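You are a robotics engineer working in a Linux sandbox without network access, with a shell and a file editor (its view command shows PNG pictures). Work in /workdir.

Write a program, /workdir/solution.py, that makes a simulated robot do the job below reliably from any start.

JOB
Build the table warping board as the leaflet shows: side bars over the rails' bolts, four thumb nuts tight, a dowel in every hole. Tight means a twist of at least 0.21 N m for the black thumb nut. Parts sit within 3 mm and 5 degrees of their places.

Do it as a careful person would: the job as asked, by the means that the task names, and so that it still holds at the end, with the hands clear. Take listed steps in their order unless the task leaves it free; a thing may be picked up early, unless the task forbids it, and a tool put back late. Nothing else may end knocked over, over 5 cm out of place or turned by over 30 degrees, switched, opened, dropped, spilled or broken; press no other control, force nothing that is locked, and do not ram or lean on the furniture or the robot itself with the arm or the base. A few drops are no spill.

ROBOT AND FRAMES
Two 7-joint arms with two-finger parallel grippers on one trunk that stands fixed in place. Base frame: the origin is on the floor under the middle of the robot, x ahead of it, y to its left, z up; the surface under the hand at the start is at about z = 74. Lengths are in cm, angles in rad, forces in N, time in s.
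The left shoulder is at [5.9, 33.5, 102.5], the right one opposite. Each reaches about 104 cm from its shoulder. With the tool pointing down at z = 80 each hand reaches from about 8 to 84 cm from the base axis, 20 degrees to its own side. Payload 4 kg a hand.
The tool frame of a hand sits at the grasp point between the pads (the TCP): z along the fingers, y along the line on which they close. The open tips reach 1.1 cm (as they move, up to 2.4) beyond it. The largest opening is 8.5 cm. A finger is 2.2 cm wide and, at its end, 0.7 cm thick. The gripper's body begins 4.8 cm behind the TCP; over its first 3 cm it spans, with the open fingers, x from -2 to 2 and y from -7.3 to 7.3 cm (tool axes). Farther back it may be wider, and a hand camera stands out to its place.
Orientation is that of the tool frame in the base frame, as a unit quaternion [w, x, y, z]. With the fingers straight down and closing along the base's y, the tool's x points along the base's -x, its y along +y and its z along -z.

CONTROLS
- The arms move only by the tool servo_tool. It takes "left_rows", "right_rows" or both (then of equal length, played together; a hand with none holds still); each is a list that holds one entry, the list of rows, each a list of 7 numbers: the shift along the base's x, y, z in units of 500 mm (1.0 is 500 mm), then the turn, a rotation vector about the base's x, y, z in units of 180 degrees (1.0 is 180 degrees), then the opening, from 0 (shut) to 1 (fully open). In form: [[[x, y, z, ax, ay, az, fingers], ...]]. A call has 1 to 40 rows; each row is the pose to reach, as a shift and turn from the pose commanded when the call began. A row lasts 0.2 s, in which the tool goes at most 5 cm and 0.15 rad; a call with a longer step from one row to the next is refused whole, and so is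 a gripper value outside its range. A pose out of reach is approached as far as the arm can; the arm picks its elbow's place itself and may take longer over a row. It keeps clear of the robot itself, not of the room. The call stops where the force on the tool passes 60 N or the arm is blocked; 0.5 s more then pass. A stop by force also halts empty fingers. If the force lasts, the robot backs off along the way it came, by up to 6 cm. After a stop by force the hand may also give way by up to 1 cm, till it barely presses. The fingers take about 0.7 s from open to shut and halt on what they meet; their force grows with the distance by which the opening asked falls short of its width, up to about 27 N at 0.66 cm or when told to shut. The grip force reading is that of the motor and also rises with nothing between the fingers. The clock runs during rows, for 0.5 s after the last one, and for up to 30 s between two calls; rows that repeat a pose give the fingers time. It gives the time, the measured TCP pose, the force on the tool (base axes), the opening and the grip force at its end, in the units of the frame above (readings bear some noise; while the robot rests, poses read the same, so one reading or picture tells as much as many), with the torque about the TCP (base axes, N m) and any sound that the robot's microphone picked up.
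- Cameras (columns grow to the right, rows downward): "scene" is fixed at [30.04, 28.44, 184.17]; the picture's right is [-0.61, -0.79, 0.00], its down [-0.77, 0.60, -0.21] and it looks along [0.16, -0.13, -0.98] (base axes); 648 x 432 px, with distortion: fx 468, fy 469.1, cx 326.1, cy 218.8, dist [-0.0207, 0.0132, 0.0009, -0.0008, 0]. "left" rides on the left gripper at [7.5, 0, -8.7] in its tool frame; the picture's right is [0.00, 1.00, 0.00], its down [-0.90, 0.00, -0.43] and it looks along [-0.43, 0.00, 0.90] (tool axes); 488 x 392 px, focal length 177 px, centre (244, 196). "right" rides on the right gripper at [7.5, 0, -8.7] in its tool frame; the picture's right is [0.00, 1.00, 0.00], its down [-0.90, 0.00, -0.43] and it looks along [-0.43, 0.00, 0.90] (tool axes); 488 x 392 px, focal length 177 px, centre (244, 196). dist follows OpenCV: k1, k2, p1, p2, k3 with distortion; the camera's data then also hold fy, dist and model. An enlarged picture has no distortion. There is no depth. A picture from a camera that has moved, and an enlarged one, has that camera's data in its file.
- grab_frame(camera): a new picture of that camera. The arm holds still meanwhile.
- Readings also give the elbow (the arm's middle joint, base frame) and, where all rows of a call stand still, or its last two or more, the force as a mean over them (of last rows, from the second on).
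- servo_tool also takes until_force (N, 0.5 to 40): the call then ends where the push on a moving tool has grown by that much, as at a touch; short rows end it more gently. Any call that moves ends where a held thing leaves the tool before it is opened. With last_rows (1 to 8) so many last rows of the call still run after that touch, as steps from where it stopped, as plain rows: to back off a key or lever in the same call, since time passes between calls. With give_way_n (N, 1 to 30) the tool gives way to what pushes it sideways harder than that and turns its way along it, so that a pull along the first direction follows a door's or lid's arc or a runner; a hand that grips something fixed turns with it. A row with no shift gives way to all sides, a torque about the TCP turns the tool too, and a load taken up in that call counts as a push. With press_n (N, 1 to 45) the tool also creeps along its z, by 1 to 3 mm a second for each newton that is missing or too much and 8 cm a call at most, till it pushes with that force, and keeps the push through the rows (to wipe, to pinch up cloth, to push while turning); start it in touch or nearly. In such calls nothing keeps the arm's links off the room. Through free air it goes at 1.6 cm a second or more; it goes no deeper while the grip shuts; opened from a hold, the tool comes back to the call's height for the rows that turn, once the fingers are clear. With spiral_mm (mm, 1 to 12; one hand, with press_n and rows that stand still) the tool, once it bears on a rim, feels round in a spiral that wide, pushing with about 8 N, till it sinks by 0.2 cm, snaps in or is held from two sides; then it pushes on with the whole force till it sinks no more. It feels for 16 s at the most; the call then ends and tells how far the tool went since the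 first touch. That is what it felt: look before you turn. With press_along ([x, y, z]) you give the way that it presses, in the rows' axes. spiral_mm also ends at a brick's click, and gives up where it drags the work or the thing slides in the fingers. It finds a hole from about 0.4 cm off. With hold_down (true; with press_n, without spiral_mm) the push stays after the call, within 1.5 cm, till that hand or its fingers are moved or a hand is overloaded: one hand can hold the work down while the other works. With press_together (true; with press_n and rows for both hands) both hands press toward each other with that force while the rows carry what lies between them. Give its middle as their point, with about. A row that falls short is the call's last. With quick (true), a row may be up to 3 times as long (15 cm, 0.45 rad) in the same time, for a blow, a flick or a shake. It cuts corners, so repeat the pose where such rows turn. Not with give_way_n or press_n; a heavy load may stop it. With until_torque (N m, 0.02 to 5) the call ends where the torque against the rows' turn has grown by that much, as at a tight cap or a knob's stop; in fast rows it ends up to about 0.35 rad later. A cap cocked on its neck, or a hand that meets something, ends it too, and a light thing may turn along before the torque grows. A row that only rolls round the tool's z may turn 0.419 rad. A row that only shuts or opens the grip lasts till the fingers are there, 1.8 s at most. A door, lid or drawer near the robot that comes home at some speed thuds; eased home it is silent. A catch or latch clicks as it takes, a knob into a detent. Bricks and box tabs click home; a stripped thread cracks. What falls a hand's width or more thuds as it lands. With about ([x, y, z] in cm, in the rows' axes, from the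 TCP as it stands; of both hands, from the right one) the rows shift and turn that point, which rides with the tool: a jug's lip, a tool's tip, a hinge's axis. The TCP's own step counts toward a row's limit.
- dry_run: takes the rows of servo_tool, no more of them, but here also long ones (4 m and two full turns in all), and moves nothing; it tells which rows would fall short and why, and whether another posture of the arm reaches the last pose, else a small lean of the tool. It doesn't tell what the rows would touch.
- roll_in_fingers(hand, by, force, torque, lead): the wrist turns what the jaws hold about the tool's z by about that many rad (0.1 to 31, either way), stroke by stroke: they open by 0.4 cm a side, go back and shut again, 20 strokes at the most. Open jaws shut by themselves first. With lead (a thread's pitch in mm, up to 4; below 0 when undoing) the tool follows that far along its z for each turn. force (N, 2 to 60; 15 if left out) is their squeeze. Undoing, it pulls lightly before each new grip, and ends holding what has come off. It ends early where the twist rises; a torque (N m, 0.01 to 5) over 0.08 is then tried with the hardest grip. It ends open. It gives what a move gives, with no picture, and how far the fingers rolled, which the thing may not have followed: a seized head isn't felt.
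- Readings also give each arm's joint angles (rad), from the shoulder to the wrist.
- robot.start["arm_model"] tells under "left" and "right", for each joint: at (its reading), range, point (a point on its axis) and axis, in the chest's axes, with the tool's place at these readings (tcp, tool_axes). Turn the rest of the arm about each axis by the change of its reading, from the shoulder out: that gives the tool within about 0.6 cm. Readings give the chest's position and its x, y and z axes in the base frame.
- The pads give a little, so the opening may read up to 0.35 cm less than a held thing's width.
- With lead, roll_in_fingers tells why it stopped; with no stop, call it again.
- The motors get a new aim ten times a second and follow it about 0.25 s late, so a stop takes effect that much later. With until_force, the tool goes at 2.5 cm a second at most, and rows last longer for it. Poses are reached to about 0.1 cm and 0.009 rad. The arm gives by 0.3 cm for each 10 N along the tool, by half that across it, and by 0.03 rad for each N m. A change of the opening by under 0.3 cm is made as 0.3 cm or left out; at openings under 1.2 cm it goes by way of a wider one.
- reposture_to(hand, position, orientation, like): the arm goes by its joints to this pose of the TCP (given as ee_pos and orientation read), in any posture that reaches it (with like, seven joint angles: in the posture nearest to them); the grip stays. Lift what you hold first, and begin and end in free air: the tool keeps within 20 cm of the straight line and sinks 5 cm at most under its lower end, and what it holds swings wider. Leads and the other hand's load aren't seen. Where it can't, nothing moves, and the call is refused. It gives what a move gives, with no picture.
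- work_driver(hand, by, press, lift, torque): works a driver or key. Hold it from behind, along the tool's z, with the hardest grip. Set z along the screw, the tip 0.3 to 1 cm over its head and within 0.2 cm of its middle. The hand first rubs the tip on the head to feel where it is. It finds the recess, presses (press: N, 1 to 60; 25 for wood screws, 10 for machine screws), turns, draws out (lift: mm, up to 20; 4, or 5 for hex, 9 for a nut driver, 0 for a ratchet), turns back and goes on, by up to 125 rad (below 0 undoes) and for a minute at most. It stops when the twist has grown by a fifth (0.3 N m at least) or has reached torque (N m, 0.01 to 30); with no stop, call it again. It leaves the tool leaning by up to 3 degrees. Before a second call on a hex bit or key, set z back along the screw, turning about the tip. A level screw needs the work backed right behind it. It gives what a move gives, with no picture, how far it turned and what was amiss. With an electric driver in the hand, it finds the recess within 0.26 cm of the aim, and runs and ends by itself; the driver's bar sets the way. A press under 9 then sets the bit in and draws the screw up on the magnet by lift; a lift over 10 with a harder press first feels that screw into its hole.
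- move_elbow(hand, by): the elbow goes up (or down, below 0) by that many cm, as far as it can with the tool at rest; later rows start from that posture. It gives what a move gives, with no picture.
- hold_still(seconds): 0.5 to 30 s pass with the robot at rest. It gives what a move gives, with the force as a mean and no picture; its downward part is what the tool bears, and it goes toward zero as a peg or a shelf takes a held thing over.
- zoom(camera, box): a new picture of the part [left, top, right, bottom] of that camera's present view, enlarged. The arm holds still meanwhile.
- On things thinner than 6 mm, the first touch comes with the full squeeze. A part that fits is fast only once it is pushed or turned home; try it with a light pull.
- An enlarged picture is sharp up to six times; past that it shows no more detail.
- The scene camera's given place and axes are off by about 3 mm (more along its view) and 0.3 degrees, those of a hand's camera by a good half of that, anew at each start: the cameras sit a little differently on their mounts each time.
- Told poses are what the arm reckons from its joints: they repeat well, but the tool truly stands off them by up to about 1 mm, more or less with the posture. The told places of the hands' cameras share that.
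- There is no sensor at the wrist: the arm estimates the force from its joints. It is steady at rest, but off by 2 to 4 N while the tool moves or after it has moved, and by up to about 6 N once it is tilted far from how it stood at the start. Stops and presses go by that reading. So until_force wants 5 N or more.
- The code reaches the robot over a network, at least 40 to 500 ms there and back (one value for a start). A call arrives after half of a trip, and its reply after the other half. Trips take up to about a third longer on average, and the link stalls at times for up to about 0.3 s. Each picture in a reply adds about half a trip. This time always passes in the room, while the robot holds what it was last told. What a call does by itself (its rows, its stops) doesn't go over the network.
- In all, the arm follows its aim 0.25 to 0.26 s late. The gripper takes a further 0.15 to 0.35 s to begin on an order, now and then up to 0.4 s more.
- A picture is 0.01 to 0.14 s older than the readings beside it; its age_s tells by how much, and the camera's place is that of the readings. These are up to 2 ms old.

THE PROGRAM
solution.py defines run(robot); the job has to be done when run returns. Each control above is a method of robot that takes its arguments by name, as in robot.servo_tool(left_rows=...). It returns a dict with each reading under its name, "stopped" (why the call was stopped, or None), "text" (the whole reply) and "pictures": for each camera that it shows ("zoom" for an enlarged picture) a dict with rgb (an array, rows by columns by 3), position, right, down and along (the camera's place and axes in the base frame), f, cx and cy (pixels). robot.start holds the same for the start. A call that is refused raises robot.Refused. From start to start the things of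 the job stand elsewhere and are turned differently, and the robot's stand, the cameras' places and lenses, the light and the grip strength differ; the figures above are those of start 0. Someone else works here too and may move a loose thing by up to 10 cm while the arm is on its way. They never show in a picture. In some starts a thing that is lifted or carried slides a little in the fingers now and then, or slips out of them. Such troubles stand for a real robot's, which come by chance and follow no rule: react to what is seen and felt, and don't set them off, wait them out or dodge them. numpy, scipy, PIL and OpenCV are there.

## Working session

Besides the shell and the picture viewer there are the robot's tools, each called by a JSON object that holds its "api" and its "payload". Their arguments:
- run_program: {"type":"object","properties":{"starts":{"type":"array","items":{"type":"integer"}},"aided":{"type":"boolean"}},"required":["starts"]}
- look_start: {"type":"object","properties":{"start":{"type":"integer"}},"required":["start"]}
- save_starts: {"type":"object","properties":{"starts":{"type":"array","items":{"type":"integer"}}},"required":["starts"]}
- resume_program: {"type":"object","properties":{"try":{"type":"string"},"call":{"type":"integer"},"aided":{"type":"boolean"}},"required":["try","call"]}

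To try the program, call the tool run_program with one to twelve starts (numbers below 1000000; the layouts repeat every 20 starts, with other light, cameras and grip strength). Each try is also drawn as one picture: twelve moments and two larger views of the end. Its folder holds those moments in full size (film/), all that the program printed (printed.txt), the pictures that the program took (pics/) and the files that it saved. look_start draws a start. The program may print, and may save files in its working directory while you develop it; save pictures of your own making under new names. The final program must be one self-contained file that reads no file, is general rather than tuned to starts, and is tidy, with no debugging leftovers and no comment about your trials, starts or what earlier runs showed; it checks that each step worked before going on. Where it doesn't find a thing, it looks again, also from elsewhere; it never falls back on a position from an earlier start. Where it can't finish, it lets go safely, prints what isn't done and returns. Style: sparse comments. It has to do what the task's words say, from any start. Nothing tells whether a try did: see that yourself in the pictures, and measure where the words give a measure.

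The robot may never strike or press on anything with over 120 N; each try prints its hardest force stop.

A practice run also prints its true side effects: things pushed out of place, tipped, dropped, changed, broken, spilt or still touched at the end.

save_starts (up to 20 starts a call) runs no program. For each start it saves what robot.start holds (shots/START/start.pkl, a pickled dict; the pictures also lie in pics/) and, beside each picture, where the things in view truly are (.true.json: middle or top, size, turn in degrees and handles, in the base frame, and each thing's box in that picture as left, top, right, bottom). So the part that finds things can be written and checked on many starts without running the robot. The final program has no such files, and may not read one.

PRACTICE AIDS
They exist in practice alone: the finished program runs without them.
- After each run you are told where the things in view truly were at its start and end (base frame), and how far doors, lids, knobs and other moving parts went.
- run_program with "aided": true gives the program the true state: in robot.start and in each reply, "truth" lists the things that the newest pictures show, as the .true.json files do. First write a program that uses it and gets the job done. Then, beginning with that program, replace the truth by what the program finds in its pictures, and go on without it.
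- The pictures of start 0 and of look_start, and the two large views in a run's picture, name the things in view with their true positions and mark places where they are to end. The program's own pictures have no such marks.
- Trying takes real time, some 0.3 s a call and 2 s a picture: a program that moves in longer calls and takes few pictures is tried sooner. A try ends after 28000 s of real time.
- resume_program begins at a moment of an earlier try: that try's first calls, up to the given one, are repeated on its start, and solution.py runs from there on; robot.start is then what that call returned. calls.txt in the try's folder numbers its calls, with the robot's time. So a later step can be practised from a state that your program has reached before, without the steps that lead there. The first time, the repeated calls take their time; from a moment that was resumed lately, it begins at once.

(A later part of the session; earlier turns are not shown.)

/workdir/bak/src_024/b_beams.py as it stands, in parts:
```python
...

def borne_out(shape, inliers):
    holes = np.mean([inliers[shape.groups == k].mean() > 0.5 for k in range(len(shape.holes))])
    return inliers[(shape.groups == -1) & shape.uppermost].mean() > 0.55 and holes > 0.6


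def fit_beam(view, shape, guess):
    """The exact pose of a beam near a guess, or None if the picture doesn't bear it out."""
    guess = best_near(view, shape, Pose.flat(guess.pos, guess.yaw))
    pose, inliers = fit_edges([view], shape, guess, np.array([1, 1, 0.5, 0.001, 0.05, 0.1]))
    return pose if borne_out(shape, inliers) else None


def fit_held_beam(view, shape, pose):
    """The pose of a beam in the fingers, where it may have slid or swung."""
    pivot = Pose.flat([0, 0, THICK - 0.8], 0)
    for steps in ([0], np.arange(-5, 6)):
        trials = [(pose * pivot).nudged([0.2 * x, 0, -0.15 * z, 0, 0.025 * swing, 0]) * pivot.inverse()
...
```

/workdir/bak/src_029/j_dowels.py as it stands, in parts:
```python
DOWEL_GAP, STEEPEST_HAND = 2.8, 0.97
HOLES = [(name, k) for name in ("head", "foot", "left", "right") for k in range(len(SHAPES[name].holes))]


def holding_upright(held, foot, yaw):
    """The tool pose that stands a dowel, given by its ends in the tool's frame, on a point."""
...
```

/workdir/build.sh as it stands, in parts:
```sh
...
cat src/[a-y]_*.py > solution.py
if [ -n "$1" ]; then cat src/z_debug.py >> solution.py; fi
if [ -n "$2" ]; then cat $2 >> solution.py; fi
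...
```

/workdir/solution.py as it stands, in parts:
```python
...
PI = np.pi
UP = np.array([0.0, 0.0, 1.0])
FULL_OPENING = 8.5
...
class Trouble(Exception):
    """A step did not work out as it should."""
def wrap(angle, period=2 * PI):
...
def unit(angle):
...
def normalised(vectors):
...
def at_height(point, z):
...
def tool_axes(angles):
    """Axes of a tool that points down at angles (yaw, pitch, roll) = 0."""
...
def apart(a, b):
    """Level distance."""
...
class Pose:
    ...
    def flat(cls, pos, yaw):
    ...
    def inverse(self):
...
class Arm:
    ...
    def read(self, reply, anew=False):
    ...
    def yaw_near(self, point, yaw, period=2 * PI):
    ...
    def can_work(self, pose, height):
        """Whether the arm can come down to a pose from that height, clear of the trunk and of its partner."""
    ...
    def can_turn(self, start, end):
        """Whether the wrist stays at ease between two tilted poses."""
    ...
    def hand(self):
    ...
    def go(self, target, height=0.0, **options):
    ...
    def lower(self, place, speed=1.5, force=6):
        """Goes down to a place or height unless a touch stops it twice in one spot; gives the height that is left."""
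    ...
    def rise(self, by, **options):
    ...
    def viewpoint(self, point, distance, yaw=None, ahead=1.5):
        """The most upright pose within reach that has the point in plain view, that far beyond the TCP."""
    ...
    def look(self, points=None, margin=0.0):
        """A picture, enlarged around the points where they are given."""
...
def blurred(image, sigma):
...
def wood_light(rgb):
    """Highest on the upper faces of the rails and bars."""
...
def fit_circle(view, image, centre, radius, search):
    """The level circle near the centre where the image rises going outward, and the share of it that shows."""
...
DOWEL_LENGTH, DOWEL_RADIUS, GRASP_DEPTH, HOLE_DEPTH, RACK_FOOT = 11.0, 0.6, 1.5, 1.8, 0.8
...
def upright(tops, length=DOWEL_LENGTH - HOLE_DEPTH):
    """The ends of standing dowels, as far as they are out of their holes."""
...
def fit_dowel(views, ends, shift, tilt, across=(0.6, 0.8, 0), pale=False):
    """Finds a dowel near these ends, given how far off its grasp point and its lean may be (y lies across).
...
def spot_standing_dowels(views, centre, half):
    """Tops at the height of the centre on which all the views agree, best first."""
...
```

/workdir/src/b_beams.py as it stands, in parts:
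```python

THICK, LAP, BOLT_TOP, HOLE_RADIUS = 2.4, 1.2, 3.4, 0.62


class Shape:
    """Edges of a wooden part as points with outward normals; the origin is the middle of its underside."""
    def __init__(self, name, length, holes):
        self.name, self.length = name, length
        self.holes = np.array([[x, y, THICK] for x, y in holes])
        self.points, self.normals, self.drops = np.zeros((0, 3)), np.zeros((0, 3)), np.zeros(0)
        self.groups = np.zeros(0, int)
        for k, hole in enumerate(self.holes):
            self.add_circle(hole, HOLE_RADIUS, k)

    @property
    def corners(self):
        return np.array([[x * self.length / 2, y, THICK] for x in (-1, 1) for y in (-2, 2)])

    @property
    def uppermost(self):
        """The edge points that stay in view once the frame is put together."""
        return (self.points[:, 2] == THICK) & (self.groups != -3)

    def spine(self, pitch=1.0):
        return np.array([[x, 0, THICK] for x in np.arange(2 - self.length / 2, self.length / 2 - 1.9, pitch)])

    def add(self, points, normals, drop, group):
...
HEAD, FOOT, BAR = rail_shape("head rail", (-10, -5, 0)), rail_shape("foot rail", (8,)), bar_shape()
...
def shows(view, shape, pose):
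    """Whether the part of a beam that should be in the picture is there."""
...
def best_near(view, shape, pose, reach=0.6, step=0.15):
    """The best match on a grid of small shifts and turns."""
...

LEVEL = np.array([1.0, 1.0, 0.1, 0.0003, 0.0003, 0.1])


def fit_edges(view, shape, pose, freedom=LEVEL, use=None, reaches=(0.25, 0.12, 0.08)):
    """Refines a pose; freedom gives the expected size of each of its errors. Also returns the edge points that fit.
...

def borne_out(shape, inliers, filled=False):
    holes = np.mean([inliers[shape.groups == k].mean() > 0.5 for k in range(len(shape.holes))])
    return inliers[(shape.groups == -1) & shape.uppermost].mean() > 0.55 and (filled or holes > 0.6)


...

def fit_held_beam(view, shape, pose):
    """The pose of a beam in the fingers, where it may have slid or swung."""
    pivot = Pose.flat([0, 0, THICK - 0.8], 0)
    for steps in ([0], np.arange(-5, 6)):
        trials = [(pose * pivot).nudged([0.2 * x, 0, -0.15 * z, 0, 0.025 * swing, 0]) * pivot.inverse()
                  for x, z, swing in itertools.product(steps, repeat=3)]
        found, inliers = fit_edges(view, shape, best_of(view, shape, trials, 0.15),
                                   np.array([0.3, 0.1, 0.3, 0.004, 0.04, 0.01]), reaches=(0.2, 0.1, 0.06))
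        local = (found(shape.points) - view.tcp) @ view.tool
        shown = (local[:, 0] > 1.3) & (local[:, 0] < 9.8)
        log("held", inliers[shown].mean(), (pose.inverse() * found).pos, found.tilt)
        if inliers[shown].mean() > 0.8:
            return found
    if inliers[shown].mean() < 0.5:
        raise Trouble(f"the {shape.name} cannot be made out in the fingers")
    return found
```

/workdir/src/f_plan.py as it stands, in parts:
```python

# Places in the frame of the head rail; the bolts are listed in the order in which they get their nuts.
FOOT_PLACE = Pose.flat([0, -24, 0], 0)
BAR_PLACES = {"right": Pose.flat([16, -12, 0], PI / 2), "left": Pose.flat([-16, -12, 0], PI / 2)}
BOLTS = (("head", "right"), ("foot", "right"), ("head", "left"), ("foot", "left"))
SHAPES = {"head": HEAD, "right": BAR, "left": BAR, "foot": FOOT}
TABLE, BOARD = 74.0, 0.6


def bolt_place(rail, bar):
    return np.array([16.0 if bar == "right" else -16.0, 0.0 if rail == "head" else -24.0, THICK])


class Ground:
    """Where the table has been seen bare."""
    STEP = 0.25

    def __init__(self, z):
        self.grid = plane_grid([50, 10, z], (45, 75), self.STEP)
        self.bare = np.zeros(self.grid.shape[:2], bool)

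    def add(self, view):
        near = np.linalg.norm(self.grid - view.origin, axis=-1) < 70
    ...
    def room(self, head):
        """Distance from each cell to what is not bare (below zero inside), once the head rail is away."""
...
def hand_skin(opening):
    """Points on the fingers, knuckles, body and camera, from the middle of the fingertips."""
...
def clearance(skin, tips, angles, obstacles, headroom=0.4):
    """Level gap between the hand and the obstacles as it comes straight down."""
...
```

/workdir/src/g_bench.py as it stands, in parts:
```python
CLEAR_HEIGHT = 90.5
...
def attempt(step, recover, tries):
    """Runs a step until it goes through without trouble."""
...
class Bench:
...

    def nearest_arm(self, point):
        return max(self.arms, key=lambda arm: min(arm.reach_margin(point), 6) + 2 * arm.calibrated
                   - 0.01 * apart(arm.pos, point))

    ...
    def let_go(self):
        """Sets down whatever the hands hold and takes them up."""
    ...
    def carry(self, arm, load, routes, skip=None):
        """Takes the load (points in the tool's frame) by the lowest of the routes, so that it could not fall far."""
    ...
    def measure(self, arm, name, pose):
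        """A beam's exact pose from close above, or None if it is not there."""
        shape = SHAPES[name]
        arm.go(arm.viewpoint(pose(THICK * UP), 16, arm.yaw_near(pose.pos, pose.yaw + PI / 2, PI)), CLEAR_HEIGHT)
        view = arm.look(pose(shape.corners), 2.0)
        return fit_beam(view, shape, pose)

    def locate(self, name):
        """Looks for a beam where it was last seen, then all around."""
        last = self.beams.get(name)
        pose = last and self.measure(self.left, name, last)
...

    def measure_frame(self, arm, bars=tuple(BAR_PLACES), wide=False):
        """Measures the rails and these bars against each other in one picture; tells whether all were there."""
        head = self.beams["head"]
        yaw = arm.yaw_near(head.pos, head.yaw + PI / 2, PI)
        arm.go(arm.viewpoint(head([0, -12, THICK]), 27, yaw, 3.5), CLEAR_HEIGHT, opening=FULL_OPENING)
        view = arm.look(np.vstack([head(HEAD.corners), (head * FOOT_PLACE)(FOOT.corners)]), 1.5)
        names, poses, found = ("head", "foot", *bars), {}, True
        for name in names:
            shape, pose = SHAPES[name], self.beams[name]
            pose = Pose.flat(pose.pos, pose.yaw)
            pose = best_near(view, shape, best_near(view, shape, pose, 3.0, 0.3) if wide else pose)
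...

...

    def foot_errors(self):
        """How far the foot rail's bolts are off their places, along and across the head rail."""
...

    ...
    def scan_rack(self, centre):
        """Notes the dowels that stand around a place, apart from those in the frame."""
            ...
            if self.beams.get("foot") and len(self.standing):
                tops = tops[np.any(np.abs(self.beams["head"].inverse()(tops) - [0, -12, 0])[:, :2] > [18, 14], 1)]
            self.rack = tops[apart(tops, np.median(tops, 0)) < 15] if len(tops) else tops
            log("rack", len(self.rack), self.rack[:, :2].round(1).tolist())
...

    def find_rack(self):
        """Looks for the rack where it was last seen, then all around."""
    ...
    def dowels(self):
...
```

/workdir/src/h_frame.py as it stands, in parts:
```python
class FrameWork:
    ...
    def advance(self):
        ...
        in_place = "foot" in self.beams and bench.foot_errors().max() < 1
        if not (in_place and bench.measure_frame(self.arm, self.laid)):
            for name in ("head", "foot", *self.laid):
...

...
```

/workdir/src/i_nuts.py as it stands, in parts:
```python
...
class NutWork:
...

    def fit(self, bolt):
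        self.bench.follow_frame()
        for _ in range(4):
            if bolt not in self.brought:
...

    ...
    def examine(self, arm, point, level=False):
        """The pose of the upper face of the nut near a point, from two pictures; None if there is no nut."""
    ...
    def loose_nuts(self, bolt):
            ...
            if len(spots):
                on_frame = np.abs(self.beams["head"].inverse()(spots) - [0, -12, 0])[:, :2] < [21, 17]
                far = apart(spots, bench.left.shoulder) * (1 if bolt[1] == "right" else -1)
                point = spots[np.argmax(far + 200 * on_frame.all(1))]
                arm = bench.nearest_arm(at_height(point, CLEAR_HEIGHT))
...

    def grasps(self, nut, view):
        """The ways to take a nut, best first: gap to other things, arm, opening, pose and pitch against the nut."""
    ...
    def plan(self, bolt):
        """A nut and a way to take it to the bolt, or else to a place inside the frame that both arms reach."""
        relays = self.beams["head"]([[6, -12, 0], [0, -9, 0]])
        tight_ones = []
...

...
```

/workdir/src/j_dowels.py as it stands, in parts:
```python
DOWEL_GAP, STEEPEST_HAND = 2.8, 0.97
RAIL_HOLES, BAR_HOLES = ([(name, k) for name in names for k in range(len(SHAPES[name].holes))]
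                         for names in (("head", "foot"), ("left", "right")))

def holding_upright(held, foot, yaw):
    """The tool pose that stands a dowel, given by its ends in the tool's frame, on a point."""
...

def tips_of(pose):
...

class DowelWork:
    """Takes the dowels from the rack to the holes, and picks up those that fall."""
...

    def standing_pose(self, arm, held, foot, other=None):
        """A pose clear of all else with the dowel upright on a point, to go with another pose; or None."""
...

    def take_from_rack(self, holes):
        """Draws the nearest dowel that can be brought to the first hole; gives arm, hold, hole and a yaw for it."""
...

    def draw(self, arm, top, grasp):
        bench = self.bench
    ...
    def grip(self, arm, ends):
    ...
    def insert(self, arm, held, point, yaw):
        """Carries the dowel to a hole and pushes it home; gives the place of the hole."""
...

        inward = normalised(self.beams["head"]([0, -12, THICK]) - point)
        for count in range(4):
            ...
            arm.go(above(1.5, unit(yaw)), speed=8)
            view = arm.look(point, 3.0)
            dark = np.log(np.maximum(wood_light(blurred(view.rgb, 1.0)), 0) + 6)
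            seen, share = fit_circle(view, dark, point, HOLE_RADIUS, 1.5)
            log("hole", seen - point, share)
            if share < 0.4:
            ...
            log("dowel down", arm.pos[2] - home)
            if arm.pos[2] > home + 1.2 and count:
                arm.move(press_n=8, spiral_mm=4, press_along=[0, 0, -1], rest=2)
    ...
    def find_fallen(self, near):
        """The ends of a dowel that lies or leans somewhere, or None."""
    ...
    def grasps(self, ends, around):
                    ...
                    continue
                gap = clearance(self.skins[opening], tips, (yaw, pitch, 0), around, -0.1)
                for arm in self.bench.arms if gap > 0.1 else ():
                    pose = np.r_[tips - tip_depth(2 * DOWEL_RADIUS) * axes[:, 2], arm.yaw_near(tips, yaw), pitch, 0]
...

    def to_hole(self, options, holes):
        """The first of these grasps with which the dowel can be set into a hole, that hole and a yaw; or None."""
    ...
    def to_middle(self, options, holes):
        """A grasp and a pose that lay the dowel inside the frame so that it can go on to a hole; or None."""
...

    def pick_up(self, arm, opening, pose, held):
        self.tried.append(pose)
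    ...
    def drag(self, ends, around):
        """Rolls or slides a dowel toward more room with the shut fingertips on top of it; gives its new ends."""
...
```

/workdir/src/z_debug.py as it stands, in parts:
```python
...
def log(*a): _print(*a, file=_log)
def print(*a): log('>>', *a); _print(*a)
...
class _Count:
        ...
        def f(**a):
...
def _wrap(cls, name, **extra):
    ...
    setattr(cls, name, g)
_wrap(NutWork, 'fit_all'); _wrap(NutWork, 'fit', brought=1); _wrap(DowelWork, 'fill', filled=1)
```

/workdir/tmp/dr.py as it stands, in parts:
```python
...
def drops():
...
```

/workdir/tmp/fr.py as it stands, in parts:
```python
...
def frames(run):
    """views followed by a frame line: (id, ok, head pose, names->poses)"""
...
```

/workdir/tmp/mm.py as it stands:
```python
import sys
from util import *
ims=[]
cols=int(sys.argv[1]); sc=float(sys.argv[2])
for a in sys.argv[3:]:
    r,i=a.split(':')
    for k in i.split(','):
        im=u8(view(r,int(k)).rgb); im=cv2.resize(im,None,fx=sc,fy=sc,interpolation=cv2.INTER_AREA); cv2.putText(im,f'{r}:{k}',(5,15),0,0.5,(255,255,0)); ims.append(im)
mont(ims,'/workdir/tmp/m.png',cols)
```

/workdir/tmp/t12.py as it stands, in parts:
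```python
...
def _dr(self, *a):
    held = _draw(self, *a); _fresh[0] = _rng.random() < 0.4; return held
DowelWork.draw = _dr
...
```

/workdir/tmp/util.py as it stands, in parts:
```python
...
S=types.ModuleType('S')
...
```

```bash
cd /workdir && W=150 ./lg 031_start16 | grep -v -E '^carry|^settled|^tops|^rack|^in rack|^frame|^lies|^at fallen|^fallen\?|^STATE|^hole|^fallen \[' | sed -n '/^DOWEL/,$p' | grep -v "^drag left \[4[12]" | head -112 | cut -c1-110| awk '/^in hand/{printf "%s ", substr($0,9,20); next} /^dowel down|^pushed|^spiral/{printf "%s %.2f ", $1, $NF; next} {print}' | head -75; cd tmp; python3 mm.py 3 0.8 31.16:829,830,831
```

```text
DOWEL left [ 48.6 -10.7  85.8] [134.01   0.  ] 171.1065185191771
[0.07 0.01 0.1 ] [-0 dowel -0.15 pushed -0.19 stands [-0.03 -0.02  0.08] [-0.02 -0.02  0.08] [0.95 0.77 0.96]
DOWEL left [ 44.2 -10.7  85.8] [130.91   0.  ] 164.7674885062919
FORCED DROP 1 15
TROUBLE the load is not in the fingers
stands [-0.19 -0.03 -0.29] [-0.04 -0.   -0.29] [0.18 0.52 0.08]
to hole left 2.8 [47.53  2.44 80.32  1.38  0.78  0.  ] ('head', 1) 164.75615070385362
[-0.23  0.11  0.35]  dowel -0.13 pushed -0.28 stands [-0.06 -0.01 -0.03] [ 0.17 -0.04 -0.03] [0.95 0.51 0.96]
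DOWEL right [ 39.6 -10.7  85.8] [213.82   0.  ] 229.2065254459937
[0.03 0.   0.04] [-0 dowel -0.13 pushed -0.13 stands [-0.   -0.    0.03] [0.11 0.14 0.03] [0.97 0.52 0.96]
DOWEL right [ 39.6 -15.3  85.8] [208.12   0.  ] 245.02339802100593
[ 0.1  -0.01  0.02]  dowel -0.13 pushed -0.16 stands [-0.04 -0.11 -0.08] [ 0.08  0.1  -0.08] [0.94 0.47 0.96]
DOWEL left [ 44.2 -15.3  85.8] [128.13   0.  ] 177.27856161638388
FORCED DROP 2 22
TROUBLE the load is not in the fingers
stands [ 0.11  0.08 -0.25] [-0.05  0.1  -0.25] [0.2  0.52 0.  ]
to hole right 2.8 [40.84 -6.23 78.67  5.12  0.65  0.  ] ('left', 0) 134.89437745132557
[-0.04 -0.01  0.06]  dowel -0.08 pushed -0.10 stands [ 0.11 -0.1   0.3 ] [ 0.08 -0.06  0.3 ] [1.   0.42 0.  ]
TROUBLE the dowel does not stand in its hole
stands [-0.01  0.07  0.23] [0.01 0.11 0.23] [0.97 0.38 0.7 ]
DOWEL left [ 48.6 -15.1  85.8] [131.3   0. ] 177.74585446993854
FORCED DROP 5 22
TROUBLE the load is not in the fingers
stands [-0.17  0.01 -0.26] [ 0.02  0.   -0.25] [0.18 0.46 0.12]
unwound [ 0.1   0.06  0.12  1.56 -0.    1.53  0.03]
to hole right 2.8 [44.97 -4.9  78.74  4.77  0.65  0.  ] ('right', 0) 153.0768216400377
[0.01 0.02 0.39] [ 0 dowel 1.56 [ 0.02  0.01 -0.01]  dowel 1.53 spiral 1.20 [-0.18 -0.05 -0.58]  dowel -0.07 pushed -0.07 stands [-0.2   0.05  0.07] [ 0.23 -0.13  0.08] [0.96 0.33 0.66]
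DOWEL left [ 39.6 -19.9  85.8] [122.26   0.  ] 177.88596925499084
FORCED DROP 4 23
TROUBLE the load is not in the fingers
stands [-0.13 -0.06 -0.31] [-0.04  0.05 -0.31] [0.2 0.4 0.1]
to middle right 2.8 [37.87 -7.66 78.78  4.92  0.5   0.  ] [38.71 13.   76.48  5.22  0.5   0.  ]
to hole right 2.8 [38.92 12.59 76.79  5.22  0.65  0.  ] ('right', 1) 293.9910737790737
[-0.05 -0.01  0.06]  dowel -0.03 pushed -0.21 stands [-0.01 -0.02 -0.12] [ 0.1  -0.3  -0.11] [0.99 0.1  0.56]
DOWEL left [ 44.2 -19.7  85.8] [125.76   0.  ] 177.83643420245716
[ 0.16 -0.01 -0.52]  dowel 0.43 pushed 0.33 stands [-0.04 -0.05 -0.01] [ 0.04 -0.05 -0.01] [1.   0.31 0.47]
DOWEL left [ 48.6 -19.7  85.8] [128.75   0.  ] 178.30648710110614
FORCED DROP 18 24
TROUBLE the load is not in the fingers
stands [ 0.07  0.18 -0.29] [-0.04  0.   -0.28] [0.2  0.52 0.02]
to middle left 2.8 [37.81 24.85 76.61  2.16  0.    0.  ] [37.1  15.93 76.67  2.08  0.    0.  ]
to hole right 2.8 [39.5  12.99 76.81  5.22  0.65  0.  ] ('right', 2) 297.8792965651645
[-0.04 -0.01  0.09]  dowel -0.19 pushed -0.25 stands [ 0.02 -0.08 -0.08] [ 0.11 -0.27 -0.08] [0.98 0.23 0.42]
DOWEL left [ 39.6 -24.3  85.8] [120.25   0.  ] 178.26843200990328
FORCED DROP 19 28
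TROUBLE the load is not in the fingers
stands [ 0.02  0.06 -0.31] [-0.01  0.01 -0.31] [0.2  0.54 0.02]
to hole right 1.9 [44.28 14.05 76.68  5.16  0.78  0.  ] ('right', 3) 290.92383722669445
[-0.04 -0.09  0.35]  dowel 1.44 [0.02 0.02 0.35] [0. dowel 1.10 pushed -0.23 stands [-0.08 -0.27 -0.06] [-0.26 -1.09 -0.02] [0.27 0.82 0.1 ]
TROUBLE the dowel does not stand in its hole
stands [ 0.16 -0.4  -0.35] [-0.03 -0.01 -0.34] [0.21 0.31 0.27]
to middle right 2.8 [33.26 -7.05 77.32  5.13  0.3   0.  ] [38.17 13.97 76.3   5.22  0.08  0.  ]
to hole right 2.8 [38.87 12.66 76.76  5.23  0.65  0.  ] ('right', 3) 302.3542823968463
TROUBLE the fallen dowel has moved
stands [ 0.03 -0.37 -0.26] [-0.04 -0.06 -0.25] [0.2  0.58 0.24]
to hole right 2.8 [37.26 23.29 76.78  2.91  0.65  0.  ] ('left', 2) 117.09372005858775
[-0.04  0.04  0.1 ]  dowel -0.13 pushed -0.15 stands [-0.01  0.06 -0.19] [ 0.    0.06 -0.19] [0.93 0.42 0.51]
DOWEL left [ 44.2 -24.3  85.8] [123.53   8.59] 178.68149938110784
unwound [-0.09  0.07 -0.08  1.55  0.01  1.52  0.02]
FORCED DROP 16 26
TROUBLE the load is not in the fingers
stands [-0.04  0.05 -0.28] [-0.06 -0.03 -0.28] [0.2  0.44 0.  ]
unwound [-0.01  0.06  0.    1.56  0.    1.52  0.01]
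drag left [45.49 13.61 77.66  3.2   0.    0.  ] [-2.   -0.12  0.  ]
drag left [45.52 13.61 77.62  3.2   0.    0.  ] [-2.   -0.12  0.  ]
drag left [44.77 16.59 77.65  3.2   0.    0.  ] [-1.3  -0.08  0.  ]
drag left [44.17 16.55 77.61  3.2   0.    0.  ] [-0.6  -0.04  0.  ]
drag left [43.86 18.5  77.66  3.2   0.    0.  ] [-0.6  -0.04  0.  ]
to middle right 1.9 [44.5  14.88 76.79  4.77  0.5   0.  ] [37.66 15.05 76.9   5.22  0.49  0.  ]
to hole right 2.8 [38.91 12.86 76.76  5.23  0.65  0.  ] ('right', 3) 302.3584501388053
[-0.09 -0.04  0.28]  TROUBLE the hole is not where it was
```

View /workdir/tmp/m.png

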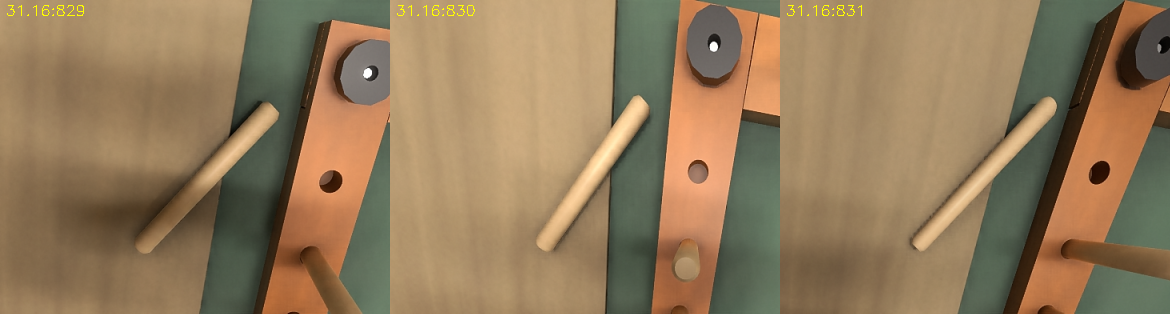

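```bash
cd /workdir
python3 - <<'E'
def sub(p, old, new, n=1):
    s=open(p).read(); assert s.count(old)>=1, (p, old); open(p,'w').write(s.replace(old,new))
def between(p, a, b, new):
    s=open(p).read(); i=s.index(a); j=s.index(b,i) if b else len(s); open(p,'w').write(s[:i]+new+s[j:])

p='src/b_beams.py'
between(p,'def borne_out','def fit_held_beam','''def borne_out(shape, inliers):
    holes = np.mean([inliers[shape.groups == k].mean() > 0.5 for k in range(len(shape.holes))])
    return inliers[(shape.groups == -1) & shape.uppermost].mean() > 0.55 and holes > 0.6


def fit_beam(view, shape, guess, covered):
    """The exact pose of a beam near a guess, or None if the picture doesn't bear it out."""
    guess = best_near(view, shape, Pose.flat(at_height(guess.pos, TABLE) if covered else guess.pos, guess.yaw))
    if covered:
        pose, inliers = fit_edges(view, shape, guess, ON_TABLE, shape.uppermost)
    else:
        pose, inliers = fit_edges(view, shape, guess, np.array([1, 1, 0.5, 0.001, 0.05, 0.1]))
    return pose if borne_out(shape, inliers) else None


''')
sub(p,"LEVEL = np.array([1.0, 1.0, 0.1, 0.0003, 0.0003, 0.1])\n","LEVEL = np.array([1.0, 1.0, 0.1, 0.0003, 0.0003, 0.1])\nON_TABLE = LEVEL * [1, 1, 0.01, 1, 1, 1]\n")
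sub(p,"THICK, LAP, BOLT_TOP, HOLE_RADIUS = 2.4, 1.2, 3.4, 0.62\n","TABLE, BOARD = 74.0, 0.6\nTHICK, LAP, BOLT_TOP, HOLE_RADIUS = 2.4, 1.2, 3.4, 0.62\n")

p='src/f_plan.py'
between(p,'# Places in the frame','def bolt_place','''# Places in the frame of the head rail; the bolts are listed in the order in which they get their nuts.
MIDDLE, FOOT_PLACE = Pose.flat([0, -12, 0], 0), Pose.flat([0, -24, 0], 0)
BAR_PLACES = {"right": Pose.flat([16, -12, 0], PI / 2), "left": Pose.flat([-16, -12, 0], PI / 2)}
BOLTS = (("head", "right"), ("foot", "right"), ("head", "left"), ("foot", "left"))
SHAPES = {"head": HEAD, "right": BAR, "left": BAR, "foot": FOOT}


def frame_shape():
    """The joined frame, about its middle."""
    shape = Shape("frame", 36.0, [])
    for name, place in {"head": Pose.flat([0, 0, 0], 0), "foot": FOOT_PLACE, **BAR_PLACES}.items():
        part, place = SHAPES[name], MIDDLE.inverse() * place
        use = part.uppermost
        shape.add(place(part.points[use]), part.normals[use] @ place.axes.T, part.drops[use], part.groups[use])
    return shape


FRAME = frame_shape()


''')

p='src/g_bench.py'
sub(p,'''        view = arm.look(pose(shape.corners), 2.0)
        return fit_beam(view, shape, pose)
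''','''        view = arm.look(pose(shape.corners), 2.0)
        covered = shape is not BAR and any(
            apart(bar(BAR.spine())[:, None], pose(shape.spine()[[0, -1]])).min() < 1.5
            for other, bar in self.beams.items() if other in BAR_PLACES)
        return fit_beam(view, shape, pose, covered)
''')
between(p,'    def measure_frame','    def foot_errors','''    def view_frame(self, arm, margin=1.5):
        middle = self.middle
        yaw = arm.yaw_near(middle.pos, middle.yaw + PI / 2, PI)
        arm.go(arm.viewpoint(middle(THICK * UP), 27, yaw, 3.5), CLEAR_HEIGHT, opening=FULL_OPENING)
        return arm.look(middle([[x, y, THICK] for x in (-18, 18) for y in (-14, 14)]), margin)

    def measure_frame(self, view, bars):
        """Measures the rails and these bars against each other in one picture; tells whether all were there."""
        names, poses, found = ("head", "foot", *bars), {}, True
        for name in names:
            shape, pose = SHAPES[name], self.beams[name]
            pose = best_near(view, shape, Pose.flat(at_height(pose.pos, TABLE), pose.yaw))
            poses[name], inliers = fit_edges(view, shape, pose, LEVEL, shape.uppermost if bars else None)
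            found &= borne_out(shape, inliers) and abs(poses[name].pos[2] - TABLE) < 0.45
        if found:
            level = np.mean([poses[name].pos[2] for name in bars or names])
            for name, pose in poses.items():
                self.beams[name] = fit_edges(view, SHAPES[name], Pose.flat(at_height(pose.pos, level), pose.yaw),
                                             ON_TABLE, SHAPES[name].uppermost, (0.15, 0.1))[0]
        log("frame", found, self.beams["head"].pos.round(2).tolist(), np.degrees(self.beams["head"].yaw).round(2), *[(name, (self.beams["head"].inverse() * self.beams[name]).pos[:2].round(2).tolist(), float(np.degrees(wrap(self.beams[name].yaw - self.beams["head"].yaw, PI / 2)).round(2))) for name in names[1:]])
        return found

    def follow_frame(self):
        """Finds the joined frame anew, searching ever more widely; gives the picture."""
        arm, searches = self.nearest_arm(self.middle(30 * UP)), ((12.0, 0.8), (3.0, 0.3), (0.6, 0.15))
        for first in (2, 1, 0):
            view, pose = self.view_frame(arm, searches[first][0] + 1), self.middle
            for reach, step in searches[first:]:
                pose = best_near(view, FRAME, pose, reach, step)
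            pose, inliers = fit_edges(view, FRAME, pose, reaches=(0.3, 0.2))
            log("follow", first, pose.pos, np.degrees(pose.yaw).round(2), inliers[FRAME.groups < 0].mean())
            if inliers[FRAME.groups < 0].mean() > 0.6 and abs(pose.pos[2] - TABLE) < 0.45:
                change = pose * self.middle.inverse()
                self.beams.update({name: change * beam for name, beam in self.beams.items()})
                return view
        raise Trouble("the frame is not where it was")

''')
sub(p,'''    def nearest_arm(self, point):''','''    @property
    def middle(self):
        return self.beams["head"] * MIDDLE

    def nearest_arm(self, point):''')
sub(p,'''                tops = tops[np.any(np.abs(self.beams["head"].inverse()(tops) - [0, -12, 0])[:, :2] > [18, 14], 1)]
''','''                tops = tops[~self.over_frame(tops)]
''')
sub(p,'''    def nearest_arm(self, point):''','''    def over_frame(self, points, margin=0.0):
        return np.all(np.abs(self.middle.inverse()(points))[:, :2] < np.add([18, 14], margin), 1)

    def nearest_arm(self, point):''')

sub('src/h_frame.py','bench.measure_frame(self.arm, self.laid)','bench.measure_frame(bench.view_frame(self.arm), self.laid)')
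p='src/i_nuts.py'
sub(p,'''    def fit(self, bolt):
        self.bench.follow_frame()
''','''    def follow_beams(self):
        self.bench.measure_frame(self.bench.follow_frame(), BAR_PLACES)

    def fit(self, bolt):
        self.follow_beams()
''')
sub(p,'''        self.bench.follow_frame()
        head =''','''        self.follow_beams()
        head =''')
sub(p,'''                on_frame = np.abs(self.beams["head"].inverse()(spots) - [0, -12, 0])[:, :2] < [21, 17]
''','')
sub(p,'200 * on_frame.all(1)','200 * bench.over_frame(spots, 3)')
sub(p,'self.beams["head"]([[6, -12, 0], [0, -9, 0]])','self.bench.middle([[6, 0, 0], [0, 3, 0]])')

p='src/j_dowels.py'
between(p,'RAIL_HOLES, BAR_HOLES','def holding_upright','''HOLES = [(name, k) for name in ("head", "foot", "left", "right") for k in range(len(SHAPES[name].holes))]


''')
between(p,'class DowelWork','    def standing_pose','''def hole_near(view, point):
    """The place of an open hole near a point, and the share of its rim that shows."""
    return fit_circle(view, np.log(np.maximum(wood_light(blurred(view.rgb, 1.0)), 0) + 6), point, HOLE_RADIUS, 1.5)


def stands_in(views, point):
    """Whether the pictures show a dowel seated in the hole at this point."""
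    top = point + (DOWEL_LENGTH - HOLE_DEPTH) * UP
    ends, shown = fit_dowel(views, upright(top), 0.15, 0.02)
    log("stands", ends[1] - top, ends[0] - upright(top)[0], shown)
    return shown[0] > 0.6 and shown[2] > 0.35 and np.linalg.norm(ends[1] - top) < 0.6


class DowelWork:
    """Takes the dowels from the rack to the holes, and stands up those that fall."""

    def __init__(self, bench):
        self.bench, self.beams = bench, bench.beams
        self.filled, self.hole = set(), HOLES[0]
        self.missed, self.tried = np.zeros((0, 3)), []
        self.skins = {opening: hand_skin(opening) for opening in (DOWEL_GAP, 1.9, 0)}

    def fill_all(self):
        self.bench.follow_frame()
        for self.hole in HOLES:
            attempt(self.fill, self.recover, 12)
        attempt(self.check, self.recover, 12)

    def hole_point(self, hole):
        return self.beams[hole[0]](SHAPES[hole[0]].holes[hole[1]])

    def note(self, filled):
        self.filled = filled
        tops = [self.hole_point(hole) + (DOWEL_LENGTH - HOLE_DEPTH) * UP for hole in filled]
        self.bench.standing = np.reshape(tops, (-1, 3))

    def fill(self):
        if self.hole not in self.filled:
            point = self.hole_point(self.hole)
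            arm, held, yaw = self.take(point)
            point = self.insert(arm, held, point, yaw)
            if not stands_in([arm.look([point, point + 9 * UP], 2.0)], point):
                raise Trouble("the dowel does not stand in its hole")
            self.note(self.filled | {self.hole})

    def check(self):
        """Looks over all the holes; one that has lost its dowel is filled on the next try."""
        self.fill()
        for name in SHAPES:
            points = {hole: self.hole_point(hole) for hole in HOLES if hole[0] == name}
            views = self.bench.around(np.mean(list(points.values()), 0) + 4 * UP, 20, 11)
            for hole, point in points.items():
                if not stands_in(views, point) and max(hole_near(view, point)[1] for view in views) > 0.8:
                    self.hole = hole
                    self.note(self.filled - {hole})
                    raise Trouble("a hole has lost its dowel")

    def recover(self):
        """Takes stock of the frame and the rack, and stands up a dowel that is in neither."""
        bench = self.bench
        place = min(bench.arms, key=lambda arm: arm.pos[2]).pos
        bench.let_go()
        bench.follow_frame()
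        self.note(self.filled)
        point = self.hole_point(self.hole)
        if self.hole not in self.filled and stands_in(bench.around(point + 4 * UP, 20, 8), point):
            self.note(self.filled | {self.hole})
        bench.scan_rack(bench.rack_body.mean(0))
        bench.rack = bench.rack[np.sum(cdist(bench.rack, self.missed) < 0.7, 1) < 2]
        if len(self.filled) + len(bench.rack) < len(HOLES):
            centre = at_height(bench.middle.pos, TABLE + DOWEL_LENGTH)
            tops = spot_standing_dowels(bench.around(centre, 19, 14), centre, 14)
            bench.rack = np.vstack([bench.rack, tops[bench.over_frame(tops, -4.5)]])
        if len(self.filled) + len(bench.rack) < len(HOLES):
            if (ends := self.find_fallen(place)) is not None:
                self.stand_up(ends)
            elif not len(bench.rack):
                bench.find_rack()

''')
between(p,'    def take_from_rack','    def draw','''    def take(self, point):
        """Draws the nearest standing dowel that can be brought to a hole; gives arm, hold and a yaw for the hole."""
        bench = self.bench
        for pitch, arm in itertools.product((0, 0.15, -0.15, 0.3, -0.3, 0.45, 0.6), bench.arms[::-1]):
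            held = upright(GRASP_DEPTH * UP, DOWEL_LENGTH) @ tool_axes((0, pitch, 0)) + 0.9 * UP
            end = self.standing_pose(arm, held, point - HOLE_DEPTH * UP)
            for top in bench.rack[np.argsort(apart(bench.rack, point))] if end is not None else ():
                start = self.standing_pose(arm, held, top - DOWEL_LENGTH * UP, end)
                if start is not None:
                    log("DOWEL", arm.side, top, np.degrees(start[3:5]), np.degrees(end[3]))
                    return arm, self.draw(arm, top, start), end[3]
        raise Trouble("no dowel can be brought to a hole")

''')
sub(p,'''normalised(self.beams["head"]([0, -12, THICK]) - point)''','''normalised(self.bench.middle(THICK * UP) - point)''')
between(p,'            view = arm.look(point, 3.0)','            log("hole"','''            seen, share = hole_near(arm.look(point, 3.0), point)
''')
sub(p,'home + 1.2','home + 1.0')
sub(p,'''                gap = clearance(self.skins[opening], tips, (yaw, pitch, 0), around, -0.1)
''','''                gap = min(clearance(self.skins[opening], tips, (yaw, pitch, 0), around, -0.1),
                          clearance(self.skins[0], tips, (yaw, pitch, 0), self.bench.dowels()))
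''')
between(p,'    def to_hole','    def pick_up','''    def to_stand(self, options):
        """The first of these grasps with which the dowel can be stood inside the frame, and that pose; or None."""
        places = self.bench.middle([[0, 0, 0], [5, 0, 0], [-5, 0, 0], [0, 3, 0], [0, -3, 0]])
        for option, place in itertools.product(options, places):
            arm, _, start, held = option
            pose = self.standing_pose(arm, held, at_height(place, TABLE), start)
            if pose is not None:
                return option, pose
        return None

    def to_lie(self, options):
        """A grasp and a pose that lay the dowel inside the frame so that it can be stood up from there; or None."""
        obstacles = self.bench.obstacles()
        for along, turn in itertools.product((0, -5, 5), (0, 0.5, -0.5, 1.0, -1.0, PI / 2)):
            ends = self.bench.middle([along, 0, DOWEL_RADIUS] + np.outer([-0.5, 0.5], DOWEL_LENGTH * unit(turn)))
            if self.to_stand(self.grasps(ends, obstacles)):
                for option, (far, near) in itertools.product(options, (ends, ends[::-1])):
                    arm, opening, start, held = option
                    axis = held[1] - held[0]
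                    angles = arm.yaw_near(near, np.arctan2(*(near - far)[1::-1])), np.arctan2(-axis[2], -axis[0]), 0
                    pose = np.r_[far - tool_axes(angles) @ held[0], angles]
                    if (abs(angles[1]) < STEEPEST_HAND and arm.can_work(pose, CLEAR_HEIGHT) and arm.can_turn(start, pose)
                            and clearance(self.skins[opening], tips_of(pose), angles, obstacles) > 0.5):
                        return option, pose
        return None

    def stand_up(self, ends):
        """Stands a fallen dowel on the table inside the frame; it is first moved where that takes more room."""
        for _ in range(8):
            ends, around = self.examine(ends, 0.8)
            if ends is None:
                raise Trouble("the fallen dowel has moved")
            options = self.grasps(ends, around)
            standing = self.to_stand(options)
            plan = standing or options and self.to_lie(options)
            if not plan:
                ends = self.drag(ends, around)
                continue
            option, pose = plan
            log("to stand" if standing else "to lie", option[0].side, *option[1:3], pose)
            arm, held = option[0], self.pick_up(*option)
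            self.carry(arm, held, pose)
            arm.go(pose + [0, 0, 1.2, 0, 0, 0], speed=5)
            arm.lower(pose[2] - 0.8, speed=1.0)
            log("set down", arm.pos[2] - pose[2])
            ends = arm.hand(held)
            arm.grip(DOWEL_GAP + 0.6 * bool(standing))
            arm.rise(5, speed=5)
            if standing:
                self.bench.rack = np.vstack([self.bench.rack, at_height(ends[0], TABLE + DOWEL_LENGTH)])
                return
        raise Trouble("the fallen dowel cannot be got at")

''')
sub('src/z_debug.py',"_wrap(DowelWork, 'fill', filled=1)","_wrap(DowelWork, 'fill', filled=1, hole=1)")
E
./build.sh d tmp/t12.py && python3 -c "import ast;ast.parse(open('solution.py').read())"; cat build.sh; cat tmp/fp.py | head -60; python3 -m pyflakes solution.py 2>&1 | head
```

```text
#!/bin/bash
# ./build.sh            final program;  ./build.sh debug [extra.py]
cd /workdir
cat src/[a-y]_*.py > solution.py
if [ -n "$1" ]; then cat src/z_debug.py >> solution.py; fi
if [ -n "$2" ]; then cat $2 >> solution.py; fi
python3 -c "import ast;ast.parse(open('solution.py').read())"
from util import *
import time,collections
S.log=lambda *a:None
class Rb: start=pickle.load(open(glob.glob('/workdir/shots/*/start.pkl')[0],'rb'))
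def bench_of(d):
    b=S.Bench(Rb())
    b.beams.update({k:S.Pose(*p) for k,p in d['beams'].items()})
    b.rack,b.standing,b.nuts=(np.array(d[k],float).reshape(-1,3) for k in ('rack','standing','nuts'))
    b.rack_body=np.array(d.get('rack_body',[]),float).reshape(-1,3); b.backdrop=np.array(d.get('backdrop',[]),float).reshape(-1,4)
    return b
def states():
    for r in ('29.11','29.12','29.15','27.1','27.2','27.3','27.4','27.6','27.9','27.10','26.13'):
        ds=[pickle.load(open(f,'rb')) for f in sorted(glob.glob(rdir(r)+'/state*.pkl'))]
        ds=[d for d in ds if d['step']=='fill']
        if ds: yield r,ds[0]
def scene(d,n):
    b=bench_of(d); w=S.DowelWork(b)
    b.standing=np.reshape([w.hole_point(h)+9.2*S.UP for h in (S.RAIL_HOLES+S.BAR_HOLES)[:n]],(-1,3))
    b.rack=b.rack[np.argsort(S.apart(b.rack,b.beams['head'].pos))][n+1:]
    return b,w,(S.RAIL_HOLES[n:] if n<4 else S.BAR_HOLES[n-4:])
if __name__=='__main__':
  rng=np.random.default_rng(int(sys.argv[1])); C=collections.Counter()
  for r,d in states():
    line=''
    for trial in range(int(sys.argv[2])):
        n=rng.integers(0,12); b,w,point=scene(d,n); ob=b.obstacles()
        while True:
            c=b.beams['head']([rng.uniform(-16,30),rng.uniform(-28,4),0]); c[2]=74.6
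            ends=c+np.outer([-5.5,5.5],S.unit(rng.uniform(0,7)))
            if S.room_at(np.linspace(*ends,12),ob,0.3).min()>0.6: break
        t=time.time(); opts=w.grasps(ends,ob)
        k='H' if w.to_hole(opts,point) else 'M' if opts and w.to_middle(opts,point) else 'D' if not opts else 'X'
        C[k]+=1
        if k in 'DX': print('  ',r,n,k,len(opts),b.beams['head'].inverse()(ends)[:,:2].round(1).tolist(),round(time.time()-t,1))
        line+=k+f'{time.time()-t:.0f} '
    print(r,b.beams['head'].pos.round(0),line,flush=True)
  print(C)
python3.13: No module named pyflakes
```

```bash
cd /workdir && python3 - <<'E'
def sub(p, old, new):
    s=open(p).read(); assert old in s, (p, old); open(p,'w').write(s.replace(old,new))
sub('src/j_dowels.py','''[0, -3, 0]])
        for option, place''','''[0, -3, 0]])
        places = places[cdist(places[:, :2], self.bench.dowels()[:, :2]).min(1, initial=9) > 4]
        for option, place''')
sub('tmp/fp.py','(S.RAIL_HOLES+S.BAR_HOLES)[:n]','S.HOLES[:n]')
sub('tmp/fp.py','(S.RAIL_HOLES[n:] if n<4 else S.BAR_HOLES[n-4:])','None')
sub('tmp/fp.py',"w.to_hole(opts,point) else 'M' if opts and w.to_middle(opts,point)","w.to_stand(opts) else 'M' if opts and w.to_lie(opts)")
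E
cd tmp && timeout 550 python3 fp.py 1 14 > fp1.out & cd /workdir/tmp; cat > fr3.py <<'E'
from fr import *
import time
rng=np.random.default_rng(0)
for run in ['31.17','31.14','31.16','31.8','29.11']:
    fs=[f for f in frames(run) if len(f[2])==4]
    for i,ok,beams in fs[::max(1,len(fs)//4)][:5]:
        v=view(run,i); mid=beams['head']*S.MIDDLE
        tr=[t for t in (getattr(v,'truth',None) or []) if 'rail' in t['name']]
        row=f'{run} {i}'
        searches=((12.0, 0.8), (3.0, 0.3), (0.6, 0.15))
        for first,d in ((2,0.3),(2,2.0),(1,2.0),(0,7)):
            t=time.time(); a=rng.uniform(0,7)
            pose=S.Pose.flat(S.at_height(mid.pos,74)+d*S.unit(a),mid.yaw+d*0.03)
            for reach,step in searches[first:]: pose=S.best_near(v,S.FRAME,pose,reach,step)
            pose,inl=S.fit_edges(v,S.FRAME,pose,reaches=(0.3,0.2))
            ref=np.mean([t['centre'] for t in tr],0) if len(tr)==2 else mid.pos
            row+=f' | {S.apart(pose.pos,ref):.2f} z{pose.pos[2]-74:.2f} {inl[S.FRAME.groups<0].mean():.2f} {time.time()-t:.0f}s'
        print(row,flush=True)
E
timeout 560 python3 fr3.py; wait; cat fp1.out
```

```text
31.17 37 | 0.17 z0.15 0.95 0s | 2.38 z0.15 0.55 0s | 0.17 z0.15 0.95 1s | 0.17 z0.15 0.95 5s
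31.17 178 | 0.05 z0.01 0.87 0s | 2.62 z0.06 0.38 0s | 0.05 z0.01 0.87 1s | 0.05 z0.01 0.87 5s
31.17 313 | 0.11 z0.00 0.86 0s | 0.83 z0.04 0.22 0s | 0.11 z0.00 0.86 1s | 0.11 z0.00 0.86 4s
31.17 328 | 0.13 z0.01 0.86 0s | 1.28 z0.04 0.17 0s | 0.13 z0.01 0.86 1s | 0.13 z0.01 0.86 5s
31.17 342 | 0.10 z0.01 0.86 0s | 1.51 z-0.04 0.11 0s | 0.10 z0.01 0.86 1s | 0.10 z0.01 0.86 5s
31.14 51 | 0.10 z0.01 0.94 0s | 1.76 z-0.07 0.11 0s | 0.10 z0.01 0.94 1s | 0.10 z0.01 0.94 4s
31.14 85 | 0.10 z0.00 0.92 0s | 0.49 z-0.01 0.19 0s | 0.10 z0.00 0.92 1s | 0.10 z0.00 0.92 5s
31.14 123 | 0.13 z-0.02 0.88 0s | 2.62 z-0.02 0.52 0s | 0.13 z-0.02 0.88 2s | 0.13 z-0.02 0.88 5s
31.14 151 | 0.07 z0.00 0.88 0s | 2.62 z-0.01 0.52 0s | 0.07 z0.00 0.88 1s | 0.07 z0.00 0.88 5s
31.14 219 | 0.08 z-0.02 0.80 0s | 2.69 z-0.03 0.34 0s | 0.08 z-0.02 0.80 1s | 0.08 z-0.02 0.80 5s
31.16 37 | 0.01 z0.08 0.95 0s | 2.52 z-0.00 0.21 0s | 0.01 z0.08 0.95 1s | 0.01 z0.08 0.95 5s
31.16 104 | 0.03 z0.04 0.87 0s | 2.70 z0.02 0.37 0s | 0.03 z0.04 0.87 1s | 0.03 z0.04 0.87 5s
31.16 311 | 0.01 z0.08 0.84 0s | 1.70 z0.10 0.13 0s | 0.01 z0.08 0.84 1s | 0.01 z0.08 0.83 5s
31.16 478 | 0.05 z0.04 0.83 0s | 1.45 z0.08 0.13 0s | 0.05 z0.04 0.82 1s | 0.05 z0.04 0.82 5s
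31.16 721 | 0.07 z0.07 0.82 0s | 2.60 z0.00 0.10 0s | 0.07 z0.07 0.82 1s | 0.07 z0.07 0.82 5s
31.8 44 | 0.05 z-0.09 0.94 0s | 2.54 z-0.08 0.53 0s | 0.05 z-0.09 0.94 1s | 0.05 z-0.09 0.94 5s
31.8 100 | 0.07 z-0.06 0.91 0s | 2.64 z-0.09 0.53 0s | 0.07 z-0.06 0.91 1s | 0.07 z-0.06 0.91 5s
31.8 144 | 0.21 z-0.02 0.91 0s | 1.25 z-0.07 0.15 0s | 0.21 z-0.02 0.91 1s | 0.21 z-0.02 0.91 5s
31.8 196 | 0.16 z-0.02 0.90 0s | 1.24 z-0.05 0.16 0s | 0.16 z-0.02 0.90 1s | 0.16 z-0.02 0.90 5s
31.8 299 | 0.14 z-0.06 0.86 0s | 1.63 z-0.06 0.14 0s | 0.14 z-0.06 0.86 1s | 0.14 z-0.06 0.86 5s
29.11 44 | 0.09 z-0.02 0.95 0s | 0.10 z0.00 0.47 0s | 0.09 z-0.02 0.95 1s | 0.09 z-0.02 0.96 5s
29.11 67 | 0.04 z-0.10 0.93 0s | 2.52 z-0.12 0.54 0s | 0.04 z-0.10 0.93 1s | 0.04 z-0.10 0.93 5s
29.11 83 | 0.05 z-0.13 0.91 0s | 2.55 z-0.18 0.52 0s | 0.05 z-0.13 0.91 2s | 0.05 z-0.13 0.91 5s
29.11 105 | 0.06 z-0.13 0.92 0s | 2.60 z-0.08 0.37 0s | 0.06 z-0.13 0.91 1s | 0.06 z-0.13 0.91 5s
   29.11 3 D 0 [[20.5, -13.8], [18.9, -2.9]] 0.1
29.11 [55. 19. 74.] H0 H0 M0 H0 D0 H0 H0 M0 H0 H0 M0 M0 M0 M0 
29.12 [55. 12. 74.] H0 M0 M0 M0 M0 H0 H0 H0 H0 H0 M0 H0 M0 M0 
29.15 [54. 22. 74.] M0 M0 M0 H0 M0 H0 H0 M0 H0 H0 H0 M0 M0 M0 
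27.1 [49. 10. 74.] H0 M0 H0 H0 H0 H0 M0 M0 H0 H0 M0 M0 M0 M0 
   27.2 6 D 0 [[19.0, -20.9], [21.8, -10.3]] 0.1
27.2 [55. 20. 74.] M0 M0 D0 M0 M0 M0 H0 H0 M0 M0 H0 M0 M0 H0 
   27.3 5 D 0 [[11.8, -20.8], [11.5, -9.8]] 0.1
27.3 [57. 16. 74.] H0 M0 M0 H0 D0 H0 H0 M0 M0 H0 H0 H0 H0 M0 
   27.4 1 D 0 [[9.4, -3.0], [-1.6, -4.0]] 0.1
27.4 [57. 14. 74.] D0 H0 H0 M0 H0 H0 M0 M0 H0 H0 H0 H0 H0 H0 
   27.6 1 D 0 [[6.0, 4.9], [16.8, 2.7]] 0.1
   27.6 2 D 0 [[-7.9, 3.7], [-18.8, 2.6]] 0.0
   27.6 2 D 0 [[-3.6, -19.3], [7.3, -20.9]] 0.1
27.6 [55. 10. 74.] H0 D0 H0 H0 M0 H0 D0 D0 M0 H0 H0 H0 M0 H0 
27.9 [60. 15. 74.] M0 M0 H0 H0 H0 H0 H0 H0 M0 H0 H0 M0 H0 M0 
27.10 [51. 15. 74.] M0 H0 H0 M0 M0 H0 M0 H0 H0 H0 H0 M0 M0 M0 
26.13 [50. 14. 74.] M0 H0 M1 M0 H0 M0 M0 M1 M1 H0 H0 M0 M0 H0 
Counter({'H': 78, 'M': 69, 'D': 7})
```

```bash
cd /workdir && python3 - <<'E'
def sub(p, old, new):
    s=open(p).read(); assert old in s, (p, old); open(p,'w').write(s.replace(old,new))
def between(p, a, b, new):
    s=open(p).read(); i=s.index(a); j=s.index(b,i) if b else len(s); open(p,'w').write(s[:i]+new+s[j:])
between('src/g_bench.py','    def follow_frame','    def foot_errors','''    def follow_frame(self):
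        """Finds the joined frame anew, close to where it was or else farther off; gives the picture."""
        arm, searches = self.nearest_arm(self.middle(30 * UP)), ((12.0, 0.8), (3.0, 0.3), (0.6, 0.15))
        for margin, first in ((1.5, 1), (13, 0)):
            view, pose = self.view_frame(arm, margin), self.middle
            for reach, step in searches[first:]:
                pose = best_near(view, FRAME, pose, reach, step)
            pose, inliers = fit_edges(view, FRAME, pose, reaches=(0.3, 0.2))
            log("follow", first, pose.pos, np.degrees(pose.yaw).round(2), inliers[FRAME.groups < 0].mean())
            if inliers[FRAME.groups < 0].mean() > 0.65 and abs(pose.pos[2] - TABLE) < 0.45:
                change = pose * self.middle.inverse()
                self.beams.update({name: change * beam for name, beam in self.beams.items()})
                return view
        raise Trouble("the frame is not where it was")

''')
sub('tmp/t12.py','< 0.4; return held','< 0.3; return held')
E
./build.sh d tmp/t12.py
```

```text
(no output)
```

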